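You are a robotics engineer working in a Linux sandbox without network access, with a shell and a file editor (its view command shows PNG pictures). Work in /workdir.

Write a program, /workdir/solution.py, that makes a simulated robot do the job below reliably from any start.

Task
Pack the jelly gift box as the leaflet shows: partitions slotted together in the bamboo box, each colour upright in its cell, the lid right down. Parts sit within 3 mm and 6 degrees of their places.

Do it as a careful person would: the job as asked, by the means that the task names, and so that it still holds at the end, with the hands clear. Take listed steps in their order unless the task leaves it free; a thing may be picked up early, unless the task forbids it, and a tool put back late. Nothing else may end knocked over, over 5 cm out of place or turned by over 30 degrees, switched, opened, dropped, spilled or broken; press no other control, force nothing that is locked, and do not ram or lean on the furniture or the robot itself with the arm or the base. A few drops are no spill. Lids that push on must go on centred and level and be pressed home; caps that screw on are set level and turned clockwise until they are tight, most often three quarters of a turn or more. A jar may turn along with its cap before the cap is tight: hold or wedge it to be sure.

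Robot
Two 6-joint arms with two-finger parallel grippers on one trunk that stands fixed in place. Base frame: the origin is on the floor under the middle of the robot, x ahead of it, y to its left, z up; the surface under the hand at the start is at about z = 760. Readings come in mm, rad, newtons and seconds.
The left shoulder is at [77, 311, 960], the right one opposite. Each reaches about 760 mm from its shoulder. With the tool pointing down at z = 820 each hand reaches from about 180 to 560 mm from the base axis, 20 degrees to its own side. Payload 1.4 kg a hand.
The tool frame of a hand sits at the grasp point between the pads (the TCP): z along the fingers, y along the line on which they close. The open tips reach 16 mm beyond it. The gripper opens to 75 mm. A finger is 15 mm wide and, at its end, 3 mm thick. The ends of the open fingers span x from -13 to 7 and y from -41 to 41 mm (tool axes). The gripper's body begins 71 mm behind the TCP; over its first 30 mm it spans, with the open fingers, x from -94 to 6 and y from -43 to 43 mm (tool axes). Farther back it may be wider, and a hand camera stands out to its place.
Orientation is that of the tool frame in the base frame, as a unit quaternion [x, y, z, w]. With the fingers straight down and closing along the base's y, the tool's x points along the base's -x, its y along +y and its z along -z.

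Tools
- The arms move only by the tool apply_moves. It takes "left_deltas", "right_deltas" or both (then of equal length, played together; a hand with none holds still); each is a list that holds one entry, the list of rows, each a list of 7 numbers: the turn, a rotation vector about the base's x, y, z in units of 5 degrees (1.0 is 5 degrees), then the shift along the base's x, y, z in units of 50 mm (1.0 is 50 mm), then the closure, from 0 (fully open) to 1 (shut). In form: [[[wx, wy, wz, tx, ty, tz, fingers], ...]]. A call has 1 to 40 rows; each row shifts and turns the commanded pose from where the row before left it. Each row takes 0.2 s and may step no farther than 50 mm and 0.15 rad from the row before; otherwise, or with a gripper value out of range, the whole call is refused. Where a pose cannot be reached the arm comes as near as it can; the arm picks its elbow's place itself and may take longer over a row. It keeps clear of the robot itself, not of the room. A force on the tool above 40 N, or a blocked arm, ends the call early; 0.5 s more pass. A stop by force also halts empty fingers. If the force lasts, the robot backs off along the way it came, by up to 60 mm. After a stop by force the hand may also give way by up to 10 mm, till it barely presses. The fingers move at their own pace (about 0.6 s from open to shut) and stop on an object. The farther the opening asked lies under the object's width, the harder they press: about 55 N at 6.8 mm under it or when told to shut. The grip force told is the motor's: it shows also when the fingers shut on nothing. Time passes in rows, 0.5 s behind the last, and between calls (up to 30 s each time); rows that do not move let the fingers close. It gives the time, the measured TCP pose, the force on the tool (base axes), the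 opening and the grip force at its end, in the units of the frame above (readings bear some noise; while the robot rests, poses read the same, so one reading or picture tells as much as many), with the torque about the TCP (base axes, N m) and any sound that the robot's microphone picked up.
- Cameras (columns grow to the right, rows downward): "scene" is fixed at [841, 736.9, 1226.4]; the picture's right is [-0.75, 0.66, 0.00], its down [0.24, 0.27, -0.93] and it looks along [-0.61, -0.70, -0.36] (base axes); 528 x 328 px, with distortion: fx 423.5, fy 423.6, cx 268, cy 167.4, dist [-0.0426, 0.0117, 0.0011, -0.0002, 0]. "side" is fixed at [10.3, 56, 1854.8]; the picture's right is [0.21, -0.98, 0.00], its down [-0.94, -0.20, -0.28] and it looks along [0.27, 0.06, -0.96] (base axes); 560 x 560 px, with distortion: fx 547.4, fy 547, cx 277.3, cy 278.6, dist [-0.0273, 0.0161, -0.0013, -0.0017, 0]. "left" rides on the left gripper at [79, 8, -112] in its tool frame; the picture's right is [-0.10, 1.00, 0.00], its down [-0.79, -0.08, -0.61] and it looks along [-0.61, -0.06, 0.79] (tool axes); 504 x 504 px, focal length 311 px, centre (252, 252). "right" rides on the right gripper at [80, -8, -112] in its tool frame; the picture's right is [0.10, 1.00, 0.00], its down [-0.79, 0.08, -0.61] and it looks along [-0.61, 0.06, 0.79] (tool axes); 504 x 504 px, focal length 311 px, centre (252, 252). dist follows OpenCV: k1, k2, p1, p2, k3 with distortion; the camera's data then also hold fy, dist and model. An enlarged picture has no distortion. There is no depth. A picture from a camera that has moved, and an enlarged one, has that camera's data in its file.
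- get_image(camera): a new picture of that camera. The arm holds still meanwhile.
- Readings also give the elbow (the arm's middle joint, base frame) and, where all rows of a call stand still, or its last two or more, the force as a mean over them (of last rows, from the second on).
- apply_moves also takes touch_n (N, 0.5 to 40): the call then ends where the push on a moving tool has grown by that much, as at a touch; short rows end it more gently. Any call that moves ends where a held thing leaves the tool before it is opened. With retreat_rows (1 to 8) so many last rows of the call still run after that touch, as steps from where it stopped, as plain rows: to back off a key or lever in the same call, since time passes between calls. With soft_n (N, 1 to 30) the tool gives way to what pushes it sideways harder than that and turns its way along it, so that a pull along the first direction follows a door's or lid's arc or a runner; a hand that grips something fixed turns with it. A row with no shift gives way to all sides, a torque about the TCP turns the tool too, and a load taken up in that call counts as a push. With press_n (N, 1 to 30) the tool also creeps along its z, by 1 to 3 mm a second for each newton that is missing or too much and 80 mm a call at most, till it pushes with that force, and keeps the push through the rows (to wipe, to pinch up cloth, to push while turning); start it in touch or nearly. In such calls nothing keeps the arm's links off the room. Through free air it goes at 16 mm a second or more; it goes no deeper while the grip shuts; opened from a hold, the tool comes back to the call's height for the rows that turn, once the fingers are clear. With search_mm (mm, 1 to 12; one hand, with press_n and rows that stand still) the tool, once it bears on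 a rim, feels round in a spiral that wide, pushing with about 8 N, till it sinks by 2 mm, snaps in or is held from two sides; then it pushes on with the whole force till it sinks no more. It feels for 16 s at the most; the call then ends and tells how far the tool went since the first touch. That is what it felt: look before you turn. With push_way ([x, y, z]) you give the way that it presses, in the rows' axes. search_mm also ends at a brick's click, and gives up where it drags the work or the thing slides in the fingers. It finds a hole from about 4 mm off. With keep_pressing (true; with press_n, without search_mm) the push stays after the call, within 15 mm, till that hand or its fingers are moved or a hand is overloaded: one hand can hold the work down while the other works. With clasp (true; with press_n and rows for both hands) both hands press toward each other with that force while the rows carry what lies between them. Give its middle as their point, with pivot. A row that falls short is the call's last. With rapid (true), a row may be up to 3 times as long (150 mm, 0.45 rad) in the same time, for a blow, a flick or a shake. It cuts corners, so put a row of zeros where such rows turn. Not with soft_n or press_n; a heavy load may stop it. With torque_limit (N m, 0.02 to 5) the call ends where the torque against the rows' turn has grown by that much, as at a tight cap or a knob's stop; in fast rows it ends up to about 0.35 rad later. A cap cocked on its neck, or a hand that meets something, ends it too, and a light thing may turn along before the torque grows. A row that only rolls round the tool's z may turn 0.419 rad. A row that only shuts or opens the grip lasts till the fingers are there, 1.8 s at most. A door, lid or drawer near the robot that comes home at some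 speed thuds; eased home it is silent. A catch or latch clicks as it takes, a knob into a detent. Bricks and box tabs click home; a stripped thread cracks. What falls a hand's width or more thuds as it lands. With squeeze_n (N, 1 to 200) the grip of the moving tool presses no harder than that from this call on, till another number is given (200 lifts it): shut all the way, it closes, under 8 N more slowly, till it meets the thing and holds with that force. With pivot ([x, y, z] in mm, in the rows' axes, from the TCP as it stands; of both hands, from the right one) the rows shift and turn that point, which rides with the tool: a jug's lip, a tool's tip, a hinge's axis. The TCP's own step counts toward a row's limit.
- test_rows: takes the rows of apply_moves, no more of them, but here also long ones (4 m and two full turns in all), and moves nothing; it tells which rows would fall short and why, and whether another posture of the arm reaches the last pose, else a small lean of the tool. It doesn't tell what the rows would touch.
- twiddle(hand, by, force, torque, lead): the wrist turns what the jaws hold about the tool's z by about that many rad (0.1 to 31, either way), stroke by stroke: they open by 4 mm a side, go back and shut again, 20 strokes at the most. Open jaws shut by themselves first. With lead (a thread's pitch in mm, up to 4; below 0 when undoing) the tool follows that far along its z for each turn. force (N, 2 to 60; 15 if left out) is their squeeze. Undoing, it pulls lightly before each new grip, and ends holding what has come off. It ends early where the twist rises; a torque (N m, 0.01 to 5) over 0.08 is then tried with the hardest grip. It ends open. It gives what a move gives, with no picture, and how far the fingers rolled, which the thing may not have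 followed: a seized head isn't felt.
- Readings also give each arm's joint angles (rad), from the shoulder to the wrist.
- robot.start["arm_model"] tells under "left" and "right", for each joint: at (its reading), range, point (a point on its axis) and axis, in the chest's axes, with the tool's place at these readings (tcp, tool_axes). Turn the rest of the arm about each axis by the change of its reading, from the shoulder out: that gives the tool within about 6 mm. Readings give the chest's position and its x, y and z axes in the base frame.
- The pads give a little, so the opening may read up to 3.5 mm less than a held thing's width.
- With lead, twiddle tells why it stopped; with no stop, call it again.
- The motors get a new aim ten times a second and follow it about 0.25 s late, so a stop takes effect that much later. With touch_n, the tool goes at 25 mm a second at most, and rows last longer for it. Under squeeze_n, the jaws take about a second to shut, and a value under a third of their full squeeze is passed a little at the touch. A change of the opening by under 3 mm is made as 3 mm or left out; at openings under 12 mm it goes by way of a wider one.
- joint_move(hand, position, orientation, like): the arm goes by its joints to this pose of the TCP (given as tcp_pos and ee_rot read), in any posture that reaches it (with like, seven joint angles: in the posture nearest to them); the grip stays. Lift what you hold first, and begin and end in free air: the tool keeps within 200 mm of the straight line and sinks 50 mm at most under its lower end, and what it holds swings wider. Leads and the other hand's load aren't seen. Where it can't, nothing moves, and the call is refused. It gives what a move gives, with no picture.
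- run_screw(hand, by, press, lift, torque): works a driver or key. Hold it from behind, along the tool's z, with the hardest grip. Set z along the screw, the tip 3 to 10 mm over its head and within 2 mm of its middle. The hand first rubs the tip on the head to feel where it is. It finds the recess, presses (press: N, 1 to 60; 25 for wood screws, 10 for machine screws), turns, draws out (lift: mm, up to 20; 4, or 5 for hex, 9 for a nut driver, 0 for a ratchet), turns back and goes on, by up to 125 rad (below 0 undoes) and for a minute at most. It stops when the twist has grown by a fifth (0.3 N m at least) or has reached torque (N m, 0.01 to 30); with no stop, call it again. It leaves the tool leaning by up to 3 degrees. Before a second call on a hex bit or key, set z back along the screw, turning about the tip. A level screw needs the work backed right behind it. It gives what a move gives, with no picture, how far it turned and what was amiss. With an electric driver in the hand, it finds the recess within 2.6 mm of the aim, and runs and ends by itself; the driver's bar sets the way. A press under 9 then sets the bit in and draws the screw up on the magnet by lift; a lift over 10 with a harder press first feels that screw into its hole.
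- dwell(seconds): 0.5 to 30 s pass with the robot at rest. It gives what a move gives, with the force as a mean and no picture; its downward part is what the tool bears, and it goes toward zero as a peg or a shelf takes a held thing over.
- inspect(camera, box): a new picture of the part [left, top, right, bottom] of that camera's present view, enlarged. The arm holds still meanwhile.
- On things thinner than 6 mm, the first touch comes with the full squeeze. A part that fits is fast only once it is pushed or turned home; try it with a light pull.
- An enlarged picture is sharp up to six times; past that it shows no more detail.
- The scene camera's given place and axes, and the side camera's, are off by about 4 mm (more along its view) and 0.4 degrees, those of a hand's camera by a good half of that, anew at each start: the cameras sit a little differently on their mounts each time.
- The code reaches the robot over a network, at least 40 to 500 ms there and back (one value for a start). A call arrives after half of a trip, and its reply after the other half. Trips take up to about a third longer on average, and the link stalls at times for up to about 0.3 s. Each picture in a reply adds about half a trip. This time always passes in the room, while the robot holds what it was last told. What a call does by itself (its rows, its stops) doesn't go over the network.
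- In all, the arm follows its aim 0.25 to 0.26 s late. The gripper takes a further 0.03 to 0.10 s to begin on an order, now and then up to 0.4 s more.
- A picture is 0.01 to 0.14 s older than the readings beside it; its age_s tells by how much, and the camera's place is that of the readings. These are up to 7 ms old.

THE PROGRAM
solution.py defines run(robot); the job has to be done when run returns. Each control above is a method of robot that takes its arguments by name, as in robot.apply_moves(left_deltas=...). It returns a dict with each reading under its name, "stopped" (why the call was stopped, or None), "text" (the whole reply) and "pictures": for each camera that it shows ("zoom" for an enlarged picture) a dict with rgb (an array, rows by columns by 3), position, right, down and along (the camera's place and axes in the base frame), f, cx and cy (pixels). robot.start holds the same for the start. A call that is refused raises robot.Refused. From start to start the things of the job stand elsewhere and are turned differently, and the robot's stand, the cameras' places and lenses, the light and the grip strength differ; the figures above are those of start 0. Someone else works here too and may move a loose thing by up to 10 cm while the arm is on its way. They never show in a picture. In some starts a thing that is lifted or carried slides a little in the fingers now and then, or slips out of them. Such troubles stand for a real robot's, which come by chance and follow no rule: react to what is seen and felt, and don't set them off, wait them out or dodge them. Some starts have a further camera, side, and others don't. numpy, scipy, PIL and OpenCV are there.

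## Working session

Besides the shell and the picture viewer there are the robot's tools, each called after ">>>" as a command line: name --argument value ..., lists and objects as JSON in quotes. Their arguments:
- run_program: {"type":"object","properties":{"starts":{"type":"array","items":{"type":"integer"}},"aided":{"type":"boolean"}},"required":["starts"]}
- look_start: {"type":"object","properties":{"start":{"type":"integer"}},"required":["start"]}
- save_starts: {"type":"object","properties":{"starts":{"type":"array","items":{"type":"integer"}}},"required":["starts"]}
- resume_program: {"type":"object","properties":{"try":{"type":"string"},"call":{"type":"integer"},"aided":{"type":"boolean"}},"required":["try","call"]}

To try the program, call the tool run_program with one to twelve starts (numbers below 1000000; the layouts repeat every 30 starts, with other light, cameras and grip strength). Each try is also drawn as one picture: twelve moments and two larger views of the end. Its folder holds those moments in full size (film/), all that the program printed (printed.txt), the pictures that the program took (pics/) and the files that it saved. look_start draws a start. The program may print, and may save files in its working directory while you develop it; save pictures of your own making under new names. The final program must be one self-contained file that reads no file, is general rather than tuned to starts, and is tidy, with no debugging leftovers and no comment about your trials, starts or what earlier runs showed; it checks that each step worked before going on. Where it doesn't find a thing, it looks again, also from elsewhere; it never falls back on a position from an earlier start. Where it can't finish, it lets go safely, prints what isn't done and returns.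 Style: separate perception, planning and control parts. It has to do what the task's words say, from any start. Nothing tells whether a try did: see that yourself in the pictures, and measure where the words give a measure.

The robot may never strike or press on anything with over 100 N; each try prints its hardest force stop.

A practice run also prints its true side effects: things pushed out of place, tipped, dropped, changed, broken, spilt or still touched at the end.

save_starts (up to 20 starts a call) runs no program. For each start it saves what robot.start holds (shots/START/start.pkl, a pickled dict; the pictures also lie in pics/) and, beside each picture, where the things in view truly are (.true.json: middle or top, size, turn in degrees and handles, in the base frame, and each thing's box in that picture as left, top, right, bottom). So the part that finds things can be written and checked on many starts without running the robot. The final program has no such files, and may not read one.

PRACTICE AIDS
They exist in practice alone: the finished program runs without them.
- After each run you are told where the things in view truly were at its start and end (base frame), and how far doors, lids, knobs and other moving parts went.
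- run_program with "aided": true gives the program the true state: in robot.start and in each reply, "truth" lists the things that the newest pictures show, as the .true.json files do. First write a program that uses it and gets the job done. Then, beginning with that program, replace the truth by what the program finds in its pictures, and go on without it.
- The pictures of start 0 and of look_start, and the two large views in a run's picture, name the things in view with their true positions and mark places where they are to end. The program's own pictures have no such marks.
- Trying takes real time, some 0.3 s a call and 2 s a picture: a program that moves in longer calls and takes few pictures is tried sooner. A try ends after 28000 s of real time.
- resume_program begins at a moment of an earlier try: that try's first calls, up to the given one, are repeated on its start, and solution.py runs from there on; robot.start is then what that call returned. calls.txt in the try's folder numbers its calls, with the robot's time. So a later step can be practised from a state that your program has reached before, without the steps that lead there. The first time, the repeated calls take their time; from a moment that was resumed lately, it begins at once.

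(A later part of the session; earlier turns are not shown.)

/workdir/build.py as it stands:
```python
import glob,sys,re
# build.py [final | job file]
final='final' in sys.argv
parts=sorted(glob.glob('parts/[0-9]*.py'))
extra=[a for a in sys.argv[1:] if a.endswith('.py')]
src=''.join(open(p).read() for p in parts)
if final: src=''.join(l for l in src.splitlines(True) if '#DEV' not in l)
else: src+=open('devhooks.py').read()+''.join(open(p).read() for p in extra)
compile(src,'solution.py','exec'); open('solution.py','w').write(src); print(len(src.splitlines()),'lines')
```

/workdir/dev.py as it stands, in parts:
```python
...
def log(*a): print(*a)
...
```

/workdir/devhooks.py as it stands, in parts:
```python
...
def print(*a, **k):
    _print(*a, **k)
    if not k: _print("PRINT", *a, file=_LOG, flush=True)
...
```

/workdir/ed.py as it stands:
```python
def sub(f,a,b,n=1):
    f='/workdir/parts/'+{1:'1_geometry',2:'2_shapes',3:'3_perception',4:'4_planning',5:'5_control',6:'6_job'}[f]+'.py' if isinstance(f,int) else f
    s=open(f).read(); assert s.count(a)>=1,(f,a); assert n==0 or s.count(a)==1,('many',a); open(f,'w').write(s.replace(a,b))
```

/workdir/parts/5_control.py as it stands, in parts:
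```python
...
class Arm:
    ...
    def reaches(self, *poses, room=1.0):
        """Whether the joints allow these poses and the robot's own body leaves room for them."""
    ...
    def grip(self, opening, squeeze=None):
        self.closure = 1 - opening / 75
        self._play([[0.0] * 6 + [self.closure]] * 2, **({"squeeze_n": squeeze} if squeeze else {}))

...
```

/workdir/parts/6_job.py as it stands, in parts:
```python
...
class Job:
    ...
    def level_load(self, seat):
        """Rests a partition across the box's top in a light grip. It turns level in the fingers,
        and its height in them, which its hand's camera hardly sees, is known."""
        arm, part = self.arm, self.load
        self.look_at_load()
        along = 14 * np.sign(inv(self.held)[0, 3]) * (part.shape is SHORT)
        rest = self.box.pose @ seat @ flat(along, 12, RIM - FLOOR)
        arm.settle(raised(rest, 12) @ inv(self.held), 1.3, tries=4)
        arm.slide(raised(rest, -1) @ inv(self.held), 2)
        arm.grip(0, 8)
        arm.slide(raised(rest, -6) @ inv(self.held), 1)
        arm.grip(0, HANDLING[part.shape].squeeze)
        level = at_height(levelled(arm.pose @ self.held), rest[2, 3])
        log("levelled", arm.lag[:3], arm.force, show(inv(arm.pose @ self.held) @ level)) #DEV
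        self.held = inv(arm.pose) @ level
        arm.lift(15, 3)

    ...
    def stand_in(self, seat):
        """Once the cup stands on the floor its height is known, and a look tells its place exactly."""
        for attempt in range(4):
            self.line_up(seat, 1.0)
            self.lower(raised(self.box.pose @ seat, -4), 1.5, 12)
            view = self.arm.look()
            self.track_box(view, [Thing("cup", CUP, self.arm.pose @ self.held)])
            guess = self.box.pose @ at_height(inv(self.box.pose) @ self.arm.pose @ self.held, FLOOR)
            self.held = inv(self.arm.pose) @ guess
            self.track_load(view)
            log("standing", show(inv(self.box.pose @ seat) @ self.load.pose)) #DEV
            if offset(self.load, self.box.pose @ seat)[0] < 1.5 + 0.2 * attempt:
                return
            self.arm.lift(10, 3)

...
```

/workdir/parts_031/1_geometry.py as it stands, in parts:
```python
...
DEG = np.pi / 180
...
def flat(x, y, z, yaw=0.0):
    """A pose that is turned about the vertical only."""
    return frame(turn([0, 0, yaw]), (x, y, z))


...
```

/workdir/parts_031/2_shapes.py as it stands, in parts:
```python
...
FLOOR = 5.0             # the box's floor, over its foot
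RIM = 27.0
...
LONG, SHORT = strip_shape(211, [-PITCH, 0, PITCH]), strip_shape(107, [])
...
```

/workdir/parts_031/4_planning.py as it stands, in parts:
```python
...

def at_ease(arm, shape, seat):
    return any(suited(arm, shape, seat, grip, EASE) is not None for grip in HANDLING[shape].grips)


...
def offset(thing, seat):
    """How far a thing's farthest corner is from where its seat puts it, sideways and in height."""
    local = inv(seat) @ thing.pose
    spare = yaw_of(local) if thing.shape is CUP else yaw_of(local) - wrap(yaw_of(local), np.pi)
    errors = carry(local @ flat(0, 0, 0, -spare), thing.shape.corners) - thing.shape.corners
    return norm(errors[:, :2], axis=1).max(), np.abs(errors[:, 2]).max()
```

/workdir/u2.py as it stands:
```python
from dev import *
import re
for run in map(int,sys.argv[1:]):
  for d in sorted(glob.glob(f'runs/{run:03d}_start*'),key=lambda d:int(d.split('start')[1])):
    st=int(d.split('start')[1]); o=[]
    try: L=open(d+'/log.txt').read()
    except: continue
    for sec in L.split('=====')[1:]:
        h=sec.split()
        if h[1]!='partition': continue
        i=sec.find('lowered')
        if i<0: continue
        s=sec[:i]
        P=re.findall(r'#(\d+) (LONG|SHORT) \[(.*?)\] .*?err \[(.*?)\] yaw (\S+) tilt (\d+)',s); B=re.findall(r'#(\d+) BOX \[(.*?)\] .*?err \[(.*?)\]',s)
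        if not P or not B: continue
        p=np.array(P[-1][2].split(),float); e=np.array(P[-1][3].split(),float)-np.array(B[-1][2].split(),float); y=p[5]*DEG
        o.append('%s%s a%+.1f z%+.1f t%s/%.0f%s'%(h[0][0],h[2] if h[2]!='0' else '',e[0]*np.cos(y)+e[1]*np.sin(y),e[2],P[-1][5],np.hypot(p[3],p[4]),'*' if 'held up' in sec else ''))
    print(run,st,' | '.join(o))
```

```bash
cd /workdir; sed -i "s/        i=sec.find('lowered')/        i=sec.find('lowered')/" u2.py; python rep.py 34; python u2.py 34; awk '/===== long partition 0/,/===== short partition 0/' runs/034_start15/log.txt | cut -c1-130 | head -44
```

```text
start15 158 pics cal66:0.84 |lon cal66:1.07 L1.9,-0.6 <long is held up> |lon1 L-4.2,-0.5 0.1/1.1 |sho L-4.2,-0.1 (slid [ 4.1 -0.  -0.   0.   0.  -0. ]) [EVENT unseen] [EVENT unseen] [EVENT unseen] 0.2/0.8 |sho L-4.1,-0.4 0.1/0.1 |sho L-2.9,-0.2 0.1/0.6 |red 2.3/0.1 |red1 (slid [-3.4 -0.2 -0.  -0.   0.1 -0. ]) 1.3/0.0 |pur (slid [-2.9 -0.2 -0.  -0.   0.  -0. ]) 1.4/0.2 |gre 1.6/0.2 |ora 0.6/0.2 |ora 1.7/0.1 |gre 2.1/0.1 |pur (slid [-2.6 -0.1 -0.  -0.   0.1 -0. ]) 0.9/0.2 |red 1.8/0.2 |red 1.2/0.1 |pur 1.5/0.2 |gre 1.5/0.2 |ora 1.1/0.0 |ora 1.9/0.1 |gre 2.0/0.2 |pur 0.8/0.2 |red 1.7/0.2 |lid 0.5/1.7
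     moved: #016 bamboo box [-129.   -5.    0.]; #033 long partition [13.  1.  3.]
start32 166 pics cal66:0.95 |lon L-0.9,-0.1 0.0/1.0 |sho L-0.9,-0.5 0.3/1.1 |sho L-0.6,-0.2 0.2/0.6 |sho L0.8,-0.2 0.2/0.6 |red (slid [ 2.3  0.3  0.  -0.  -0.1  0. ]) 164.8/0.1 |red1 0.8/0.1 |pur (slid [ 2.1  0.2  0.   0.  -0.1 -0. ]) 156.2/0.0 |pur1 (slid [ 2.8  0.1  1.   0.  -4.4 -0. ]) 0.4/0.2 |gre (slid [-2.1  0.4 -0.   0.   0.1  0. ]) 117.0/0.0 |gre1 0.6/0.1 |ora (slid [ 2.7  0.2  0.  -0.  -0.3  0. ]) (slid [-2.5  0.5 -0.   0.   0.2  0. ]) 1.6/0.1 |ora (slid [ 3.7  0.3  1.8  0.1 -2.8 -0. ]) 0.8/0.1 |gre 1.5/0.1 |pur (slid [ 2.3  0.3  0.  -0.  -0.2  0. ]) (slid [-2.5  0.5 -0.   0.   0.1  0. ]) 0.2/0.0 |red (slid [-2.2  0.5 -0.   0.   0.1  0. ]) 0.9/0.0 |red 0.7/0.1 |pur 0.4/0.1 |gre 0.2/0.1 |ora 1.5/0.1 |ora 0.8/0.1 |gre 1.4/0.1 |pur 0.2/0.1 |red 0.9/0.0 |lid 0.6/0.2
     moved: #017 clear lid [18.  2.  0.]; #017 partition board [19.  2.  0.]
start37 157 pics cal66:0.95 |lon cal66:1.17 L-3.6,0. 0.1/1.1 |sho L-4.7,0.1 (slid [ 2.4  0.5  0.1 -0.   0.   0.1]) 0.2/1.1 |sho L-2.9,-0.4 0.1/0.1 |sho L-2.5,-0.7 0.1/0.4 |red 1.4/0.2 |pur 1.5/0.3 |gre 1.2/0.1 |ora 0.9/0.2 |ora 1.5/0.1 |gre 1.2/0.1 |pur 0.1/0.1 |red 0.7/0.2 |red 1.4/0.2 |pur 1.5/0.2 |gre 1.1/0.1 |ora 0.9/0.1 |ora 2.0/0.1 |gre 1.2/0.1 |pur 0.1/0.2 |red 0.6/0.2 |lid 1.7/1.2
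     moved: #016 bamboo box [-134.   -4.    0.]
start42 129 pics cal66:0.92 |lon cal66:0.98 (slid [ 6.   0.  -0.1 -0.  -0.  -0.1]) L-2.,-0.3 0.1/1.0 |sho L-2.4,-0.1 0.2/0.8 |sho L-2.5,-0.3 0.1/0.8 |sho L-2.4,-0.3 0.1/0.1 |red <red cup is not where it was> |red1 1.0/0.1 |pur 1.4/0.1 |gre 0.5/0.2 |ora 1.0/0.2 |ora 0.8/0.1 |gre 0.6/0.1 |pur 0.4/0.2 |red 0.4/0.1 |red 1.1/0.1 |pur 1.5/0.1 |gre 0.4/0.2 |ora 1.0/0.2 |ora 0.7/0.2 |gre 0.6/0.1 |pur 0.5/0.2 |red 0.4/0.1 |lid 0.4/1.7
     moved: #016 bamboo box [-134.   -4.    0.]; #128 bamboo box [6. 2. 0.]; #128 long partition [6. 2. 0.]
34 15 l a+0.6 z+7.4 t8/3* | l1 a+1.0 z+0.7 t3/2 | s a-0.5 z-1.5 t6/6 | s a+0.2 z-0.8 t7/5 | s a+2.3 z-0.6 t5/5
34 32 l a+0.8 z-0.3 t2/2 | s a+0.7 z-0.2 t5/5 | s a+0.1 z+0.6 t5/5 | s a-0.0 z+0.4 t5/5
34 37 l a+0.3 z+0.9 t3/3 | s a-2.7 z-1.1 t5/5 | s a+0.4 z+0.2 t5/5 | s a+3.0 z-0.5 t6/5
34 42 l a+0.2 z-0.1 t2/2 | s a+0.6 z-0.1 t6/5 | s a-0.4 z+0.0 t5/6 | s a+0.3 z+0.3 t5/5
===== long partition 0
    #15 BOX [506.9  83.  758.9  -0.1   0.2 -84.1] 0.94 134 err [-4.1 16.1 -0.6] yaw -86.0 tilt 0 
stroke 2.5 [ 1.   2.1  3.5  6.  -9.3 -2.1]
stroke 3.3 [ 2.5  2.   2.1  4.  -9.4 -2.4]
stroke 1.4 [-1.   0.4 -2.9 -2.6  2.3 -1.3]
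box pinched 6.4
    #16 BOX [377.7  73.2 760.6   0.1   0.4 -88. ] 1.00 198 err [-4.2 11.2  1.1] yaw -90.0 tilt 0 
    #17 BOX [378.8  74.2 759.7   0.3   0.  -88.2] 0.97 193 err [-3.2 12.1  0.2] yaw -90.0 tilt 0 
    #18 BOX [379.1  75.1 760.9   0.2   0.  -88.2] 1.00 147 err [-2.9 13.1  1.4] yaw -90.0 tilt 0 
    #19 BOX [378.8  73.5 761.5   0.2   0.4 -88.1] 0.99 160 err [-3.1 11.5  2. ] yaw -90.0 tilt 0 
    #20 BOX [379.3  74.9 759.9   0.3   0.2 -88.3] 0.98 178 err [-2.6 12.8  0.4] yaw -90.0 tilt 0 
    #21 BOX [378.2  74.1 760.1   0.2   0.7 -88. ] 0.99 190 err [-3.7 12.   0.6] yaw -90.0 tilt 0 
    #22 BOX [379.5  74.  761.    0.2   0.4 -88.2] 0.99 194 err [-2.4 11.9  1.5] yaw -90.0 tilt 0 
    #23 BOX [378.6  73.5 759.4   0.    0.2 -88.5] 0.98 191 err [-3.3 11.5 -0.1] yaw -90.0 tilt 0 
    #24 BOX [379.2  72.8 759.6  -0.    0.2 -88.2] 0.99 145 err [-2.8 10.8  0.1] yaw -90.0 tilt 0 
    #25 BOX [379.3  73.3 759.8  -0.2   0.2 -88.4] 0.94 189 err [-2.7 11.3  0.3] yaw -90.0 tilt 0 
    #26 BOX [378.6  74.  761.2  -0.4   0.3 -88.5] 1.00 162 err [-3.4 12.1  1.7] yaw -90.0 tilt 0 
    #27 BOX [378.9  73.1 760.3   0.2   0.1 -88.3] 0.99 192 err [-3.1 11.1  0.8] yaw -90.0 tilt 0 
    #28 BOX [377.   74.6 760.3   0.2   0.5 -88.5] 0.98 176 err [-4.8 12.6  0.8] yaw -90.0 tilt 0 
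calibrated 6 6 [378.7  74.6 759.1   0.    0.  -88. ] [1.2 0.8 1.2 1.1 1.5 0.4 0.7 0.9 0.4 1.6 0.9 1.4] 1.07
    #29 LONG [ 427.4 -194.8  766.1    0.    -0.   -87.5] 1.00 84 err [ 3.4 10.2  0.1] yaw -90.0 tilt 0 ['0.85', '0.86']
    #30 LONG [ 427.5 -193.3  766.3    0.    -0.    92.3] 0.91 63 err [ 3.5 11.7  0.3] yaw -90.0 tilt 0 ['0.36', '0.90']
stroke 0.7 [ 0.6 -0.3  0.1 -6.8 -0.7  6.6]
at grip [1.8 0.1 0.2] lean 0
gripped 1.8 [ 0.4 -0.1  0.8]
    #31 LONG [378.6  73.4 843.   -2.4   0.2  92.4] 1.00 22 err [-3.4 12.8  3.9] yaw -90.0 tilt 3 ['0.87']
held moved [ 2.  -0.  -0.1 -0.  -0.   0. ]
    #31 BOX [377.4  74.  759.4  -0.1   0.1 -87.7] 1.00 177 err [-4.5 12.  -0.1] yaw -90.0 tilt 0 
stroke 0.6 [ 0.3 -0.1  1.5 -2.8  3.5  3.1]
levelled [ 0.9  0.5 -4.5] [-0.8 -2.4  4.2] [-0.   0.   1.9 -0.1 -0.6  0. ]
    #32 LONG [365.4  72.7 794.2  -0.1   0.2  92. ] 1.00 22 err [-3.6 13.7  8.2] yaw -90.0 tilt 5 ['0.86']
held moved [-0.1 -0.1 -0.1  0.  -0.  -0.2]
    #32 BOX [377.2  75.3 760.1   0.2  -0.  -87.7] 1.00 148 err [-4.8 13.2  0.6] yaw -90.0 tilt 0 
line up 12.5 [-2.  11.9 29.1  0.2  0.3 -0.2]
stroke 1.1 [ 0.3 -0.1  0.3 -2.7 -1.4 -5.8]
stroke 2.0 [-1.2 -1.2  0.4  1.6 -0.2  2.8]
stroke 1.1 [ 0.7  0.7 -0.2  1.6 -0.1 -1.5]
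stroke 1.3 [-0.6 -0.4 -0.2 -1.3 -0.3  4.1]
    #33 LONG [377.6  73.4 796.4  -2.2   0.   91.9] 1.00 22 err [-4.4 13.8  7.4] yaw -90.0 tilt 7 ['0.93']
held moved [-0.2 -0.1 -0.   0.  -0.  -0.1]
    #33 BOX [376.8  74.9 759.4   0.1   0.  -87.6] 1.00 164 err [-5.2 12.9 -0.1] yaw -90.0 tilt 0 
line up 1.6 [-1.5 -0.7 32.   0.1  2.3 -0.4]
stroke 0.7 [-0.3  0.5 -0.3  0.3  5.5 -0.3]
    #34 LONG [376.8  72.1 795.   -2.5  -0.2  92.5] 1.00 22 err [-4.3 13.5  8. ] yaw -90.0 tilt 7 ['0.89']
```

```bash
cd /workdir && cat > u3.py <<'E'
from dev import *
import re
D=[]
for run in map(int,sys.argv[1:]):
  for d in sorted(glob.glob(f'runs/{run:03d}_start*'),key=lambda d:int(d.split('start')[1])):
    st=int(d.split('start')[1]); o=[]
    L=open(d+'/log.txt').read()
    for sec in L.split('=====')[1:]:
        S=re.findall(r'standing \[(.*?)\]',sec); F=re.findall(r'seated (\S+) \S+ \[(.*?)\]',sec); U=re.findall(r'line up \S+ \[(.*?)\]',sec)
        if S and F and float(F[0][0])<10:
            s=np.array(S[-1].split(),float); f=np.array(F[0][1].split(),float); u=np.array(U[-1].split(),float)
            a=(f[5]-s[5])*DEG*0
            # standing is in the turned seat's frame, seated in the seat's frame
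            D.append((len(S),norm(u[:2]),norm(s[:2]),norm(f[:2]))); o.append('%d:%.1f>%.1f>%.1f'%D[-1])
    print(st,' '.join(o))
D=np.array(D); print(D.mean(0),np.percentile(D,90,axis=0),np.corrcoef(D[:,2],D[:,3])[0,1])
E
python u3.py 32 34; awk '/===== red cup 0/{n++} n==1' runs/034_start15/log.txt | cut -c1-130 | grep -v "#.* CUP.* 60 err" | head -36
```

```text
2 1:1.0>0.3>0.1 1:0.8>1.5>1.3 1:0.9>0.7>0.2 1:0.6>0.4>0.6 2:0.2>0.9>0.6 1:0.7>1.4>1.1 2:0.7>0.1>0.4 2:0.5>1.6>1.1
15 
30 2:0.9>0.6>0.0 1:0.3>0.6>0.7 1:0.9>0.5>0.5 2:0.7>1.3>1.3 1:0.8>0.8>1.0 2:0.9>1.1>1.6 2:0.8>0.6>0.7 1:0.6>1.2>1.3
31 2:0.1>0.8>0.9 2:0.5>1.5>1.4 1:1.0>0.8>0.7 1:0.9>1.1>1.0 1:1.1>0.9>1.7 1:0.4>0.6>1.1 1:0.4>1.3>1.3 1:1.2>1.0>1.6
33 4:0.6>3.6>2.0 2:0.9>1.2>1.1 1:0.2>0.7>1.3 1:0.9>0.9>1.2 2:1.1>1.0>0.6 1:0.9>1.4>1.8 1:0.6>1.3>1.5 1:0.3>0.6>0.4
34 1:0.5>0.8>0.5 1:0.2>0.2>0.3 2:1.1>1.5>1.3 1:0.5>0.6>0.6 2:0.2>1.0>0.7 1:0.6>0.0>0.5 1:0.9>1.4>1.5 1:0.7>0.5>0.3
15 1:0.7>0.6>2.3 2:0.4>0.4>1.3 2:0.8>0.7>1.3 1:0.7>0.6>1.7 2:1.0>0.3>0.6 2:0.5>1.0>1.7 1:0.9>1.3>2.0 2:0.5>0.2>0.8 1:0.2>0.9>1.7
32 1:0.4>0.8>0.8 2:0.6>0.5>0.1 1:0.9>0.8>0.6 2:0.5>1.3>1.6 3:1.2>0.7>0.7 1:0.2>0.8>1.4 2:0.7>0.3>0.1 3:0.9>0.8>0.8
37 1:0.7>0.8>1.4 2:1.1>1.0>1.5 1:1.3>0.6>1.1 2:0.4>0.8>0.7 1:1.0>0.9>1.5 2:1.1>0.9>1.1 2:0.6>0.5>0.1 2:0.9>0.5>0.7
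42 1:0.5>0.5>1.0 1:0.2>1.2>1.4 1:0.8>0.6>0.4 1:0.9>0.9>1.0 1:1.3>0.6>0.8 1:0.6>0.7>0.6 1:0.4>0.3>0.4 1:0.2>0.4>0.4
[1.45 0.69 0.85 0.98] [2.   1.08 1.36 1.65] 0.5935833787416808
===== red cup 0
    #62 CUP [498.5 394.5 762.8   0.    0.1   0. ] 0.98 59 err [-13.5  19.5  -1.2] yaw -179.0 tilt 0 
    #62 CUP [352.1 304.9 763.4   0.    0.    0. ] 1.00 34 err [-9.9 13.9 -0.6] yaw -28.0 tilt 0 
    #62 CUP [350.3 362.6 763.7  -0.   -0.    0. ] 1.00 33 err [-12.7  13.6  -0.3] yaw -125.0 tilt 0 
stroke 0.5 [-0.1  0.4 -0.3  0.7  3.2  1.6]
at grip [0.1 0.6 0.4] lean 0
gripped 33.0 [0.6 1.  3.1]
    #64 CUP [406.6  -0.2 816.5   0.3   0.4 -40.2] 1.00 41 err [ 1.8 11.7 -1.5] yaw 128.0 tilt 1 
held moved [ 1.2 -1.3  0.   0.1 -0.2 -0. ]
    #64 BOX [380.   76.5 759.7  -0.4   0.2 -87.6] 0.93 229 err [-1.9 12.6  0.2] yaw -90.0 tilt 0 
line up 14.0 [-1.9 -2.2 51.3  0.4  0.6  0.9]
stroke 1.9 [-1.1 -1.4 -0.2  1.8  1.1  7. ]
stroke 1.5 [-0.2 -1.2  1.1 -4.2 -3.2  6.2]
stroke 0.9 [-0.8 -0.2 -0.9 -0.1 -0.6 -2. ]
    #65 CUP [410.6   0.5 771.4  -0.6  -0.1 -41. ] 1.00 41 err [ 0.5 11.7 -1.6] yaw 127.0 tilt 1 
held moved [ 0.2  0.   0.   0.  -0.2 -0. ]
    #65 BOX [379.1  76.2 759.3  -0.4   0.4 -87.7] 0.93 186 err [-2.8 12.3 -0.2] yaw -90.0 tilt 0 
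line up 2.6 [ 0.9  2.3  6.9  0.2 -0.5  0.2]
stroke 0.8 [ 0.7 -0.3  0.7 -1.7  2.8  4.7]
    #66 CUP [408.    0.1 769.4  -0.4  -0.  -41.5] 1.00 41 err [ 1.  11.2 -1.6] yaw 126.0 tilt 1 
held moved [ 0.1  0.   0.   0.  -0.2 -0. ]
    #66 BOX [379.1  76.3 759.5  -0.3   0.5 -87.7] 0.94 189 err [-2.8 12.4  0. ] yaw -90.0 tilt 0 
line up 0.8 [-0.7  0.2  4.7  0.3 -0.4 -0.3]
lowered [ 0.3  0.6 -3.2  2.3  7.  -6. ] [-0.5  0.9  3.7]
    #67 BOX [379.2  76.2 759.2  -0.4   0.4 -87.7] 0.95 190 err [-2.7 12.3 -0.3] yaw -90.0 tilt 0 
    #67 CUP [408.   -0.1 764.5  -0.4  -0.  -40.9] 1.00 41 err [-0.  12.  -0.5] yaw 127.0 tilt 1 
held moved [-1.  0. -0.  0. -0. -0.]
standing [-0.6  0.1 -0.   0.3 -0.4  0.3]
    #68 BOX [380.6  75.2 760.9   0.1   0.  -87.6] 0.84 146 err [-1.4 11.2  1.4] yaw -90.0 tilt 0 
seated 2.3 0.1 [-2.2 -0.5 -0.1  0.  -0.1 -0. ]
stroke 1.0 [ 0.9 -0.1 -0.8 -4.1  7.7 -0.5]
at grip [ 0.2 -0.2  0.2] lean 0
gripped 33.2 [ 1.5 -0.9  2.9]
===== red cup 1
    #70 CUP [409.9  -2.  815.8   0.3  -0.1 -40.7] 1.00 43 err [ 1.8 11.9 -1.2] yaw 127.0 tilt 0 
held moved [ 1.5 -1.2  0.   0.  -0.3 -0. ]
```

```bash
cd /workdir && cat > e8.py <<'E'
from ed import sub
sub(6,'''        along = 14 * np.sign(inv(self.held)[0, 3]) * (part.shape is SHORT)
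        rest = self.box.pose @ seat @ flat(along, 12, RIM - FLOOR)
''','''        rest = resting_place(arm, part.shape, self.box.pose @ seat, inv(self.held))
''')
sub(4,'''def at_ease(''','''def resting_place(arm, shape, seat, grip):
    """Where a partition can lie on top of the box: the long one along a wall, a short one
    from a wall to the long one, with the grip between the two."""
    along, aside = (0, 53) if shape is LONG else (14 * np.sign(grip[0, 3]), 12)
    places = [seat @ flat(along, side * aside, RIM - FLOOR) for side in (1, -1)]
    places.sort(key=lambda place: norm(place[:2, 3] - arm.chain.points[0, :2]))
    return next((place for place in places if arm.reaches(place @ grip, room=0.5)), places[0])


def at_ease(''')
sub(6,"Rests a partition across the box's top","Rests a partition on top of the box")
sub(6,"offset(self.load, self.box.pose @ seat)[0] < 1.5 + 0.2 * attempt","offset(self.load, self.box.pose @ seat)[0] < 1.4 + 0.2 * attempt")
E
python e8.py && python build.py
```

```text
1632 lines
```

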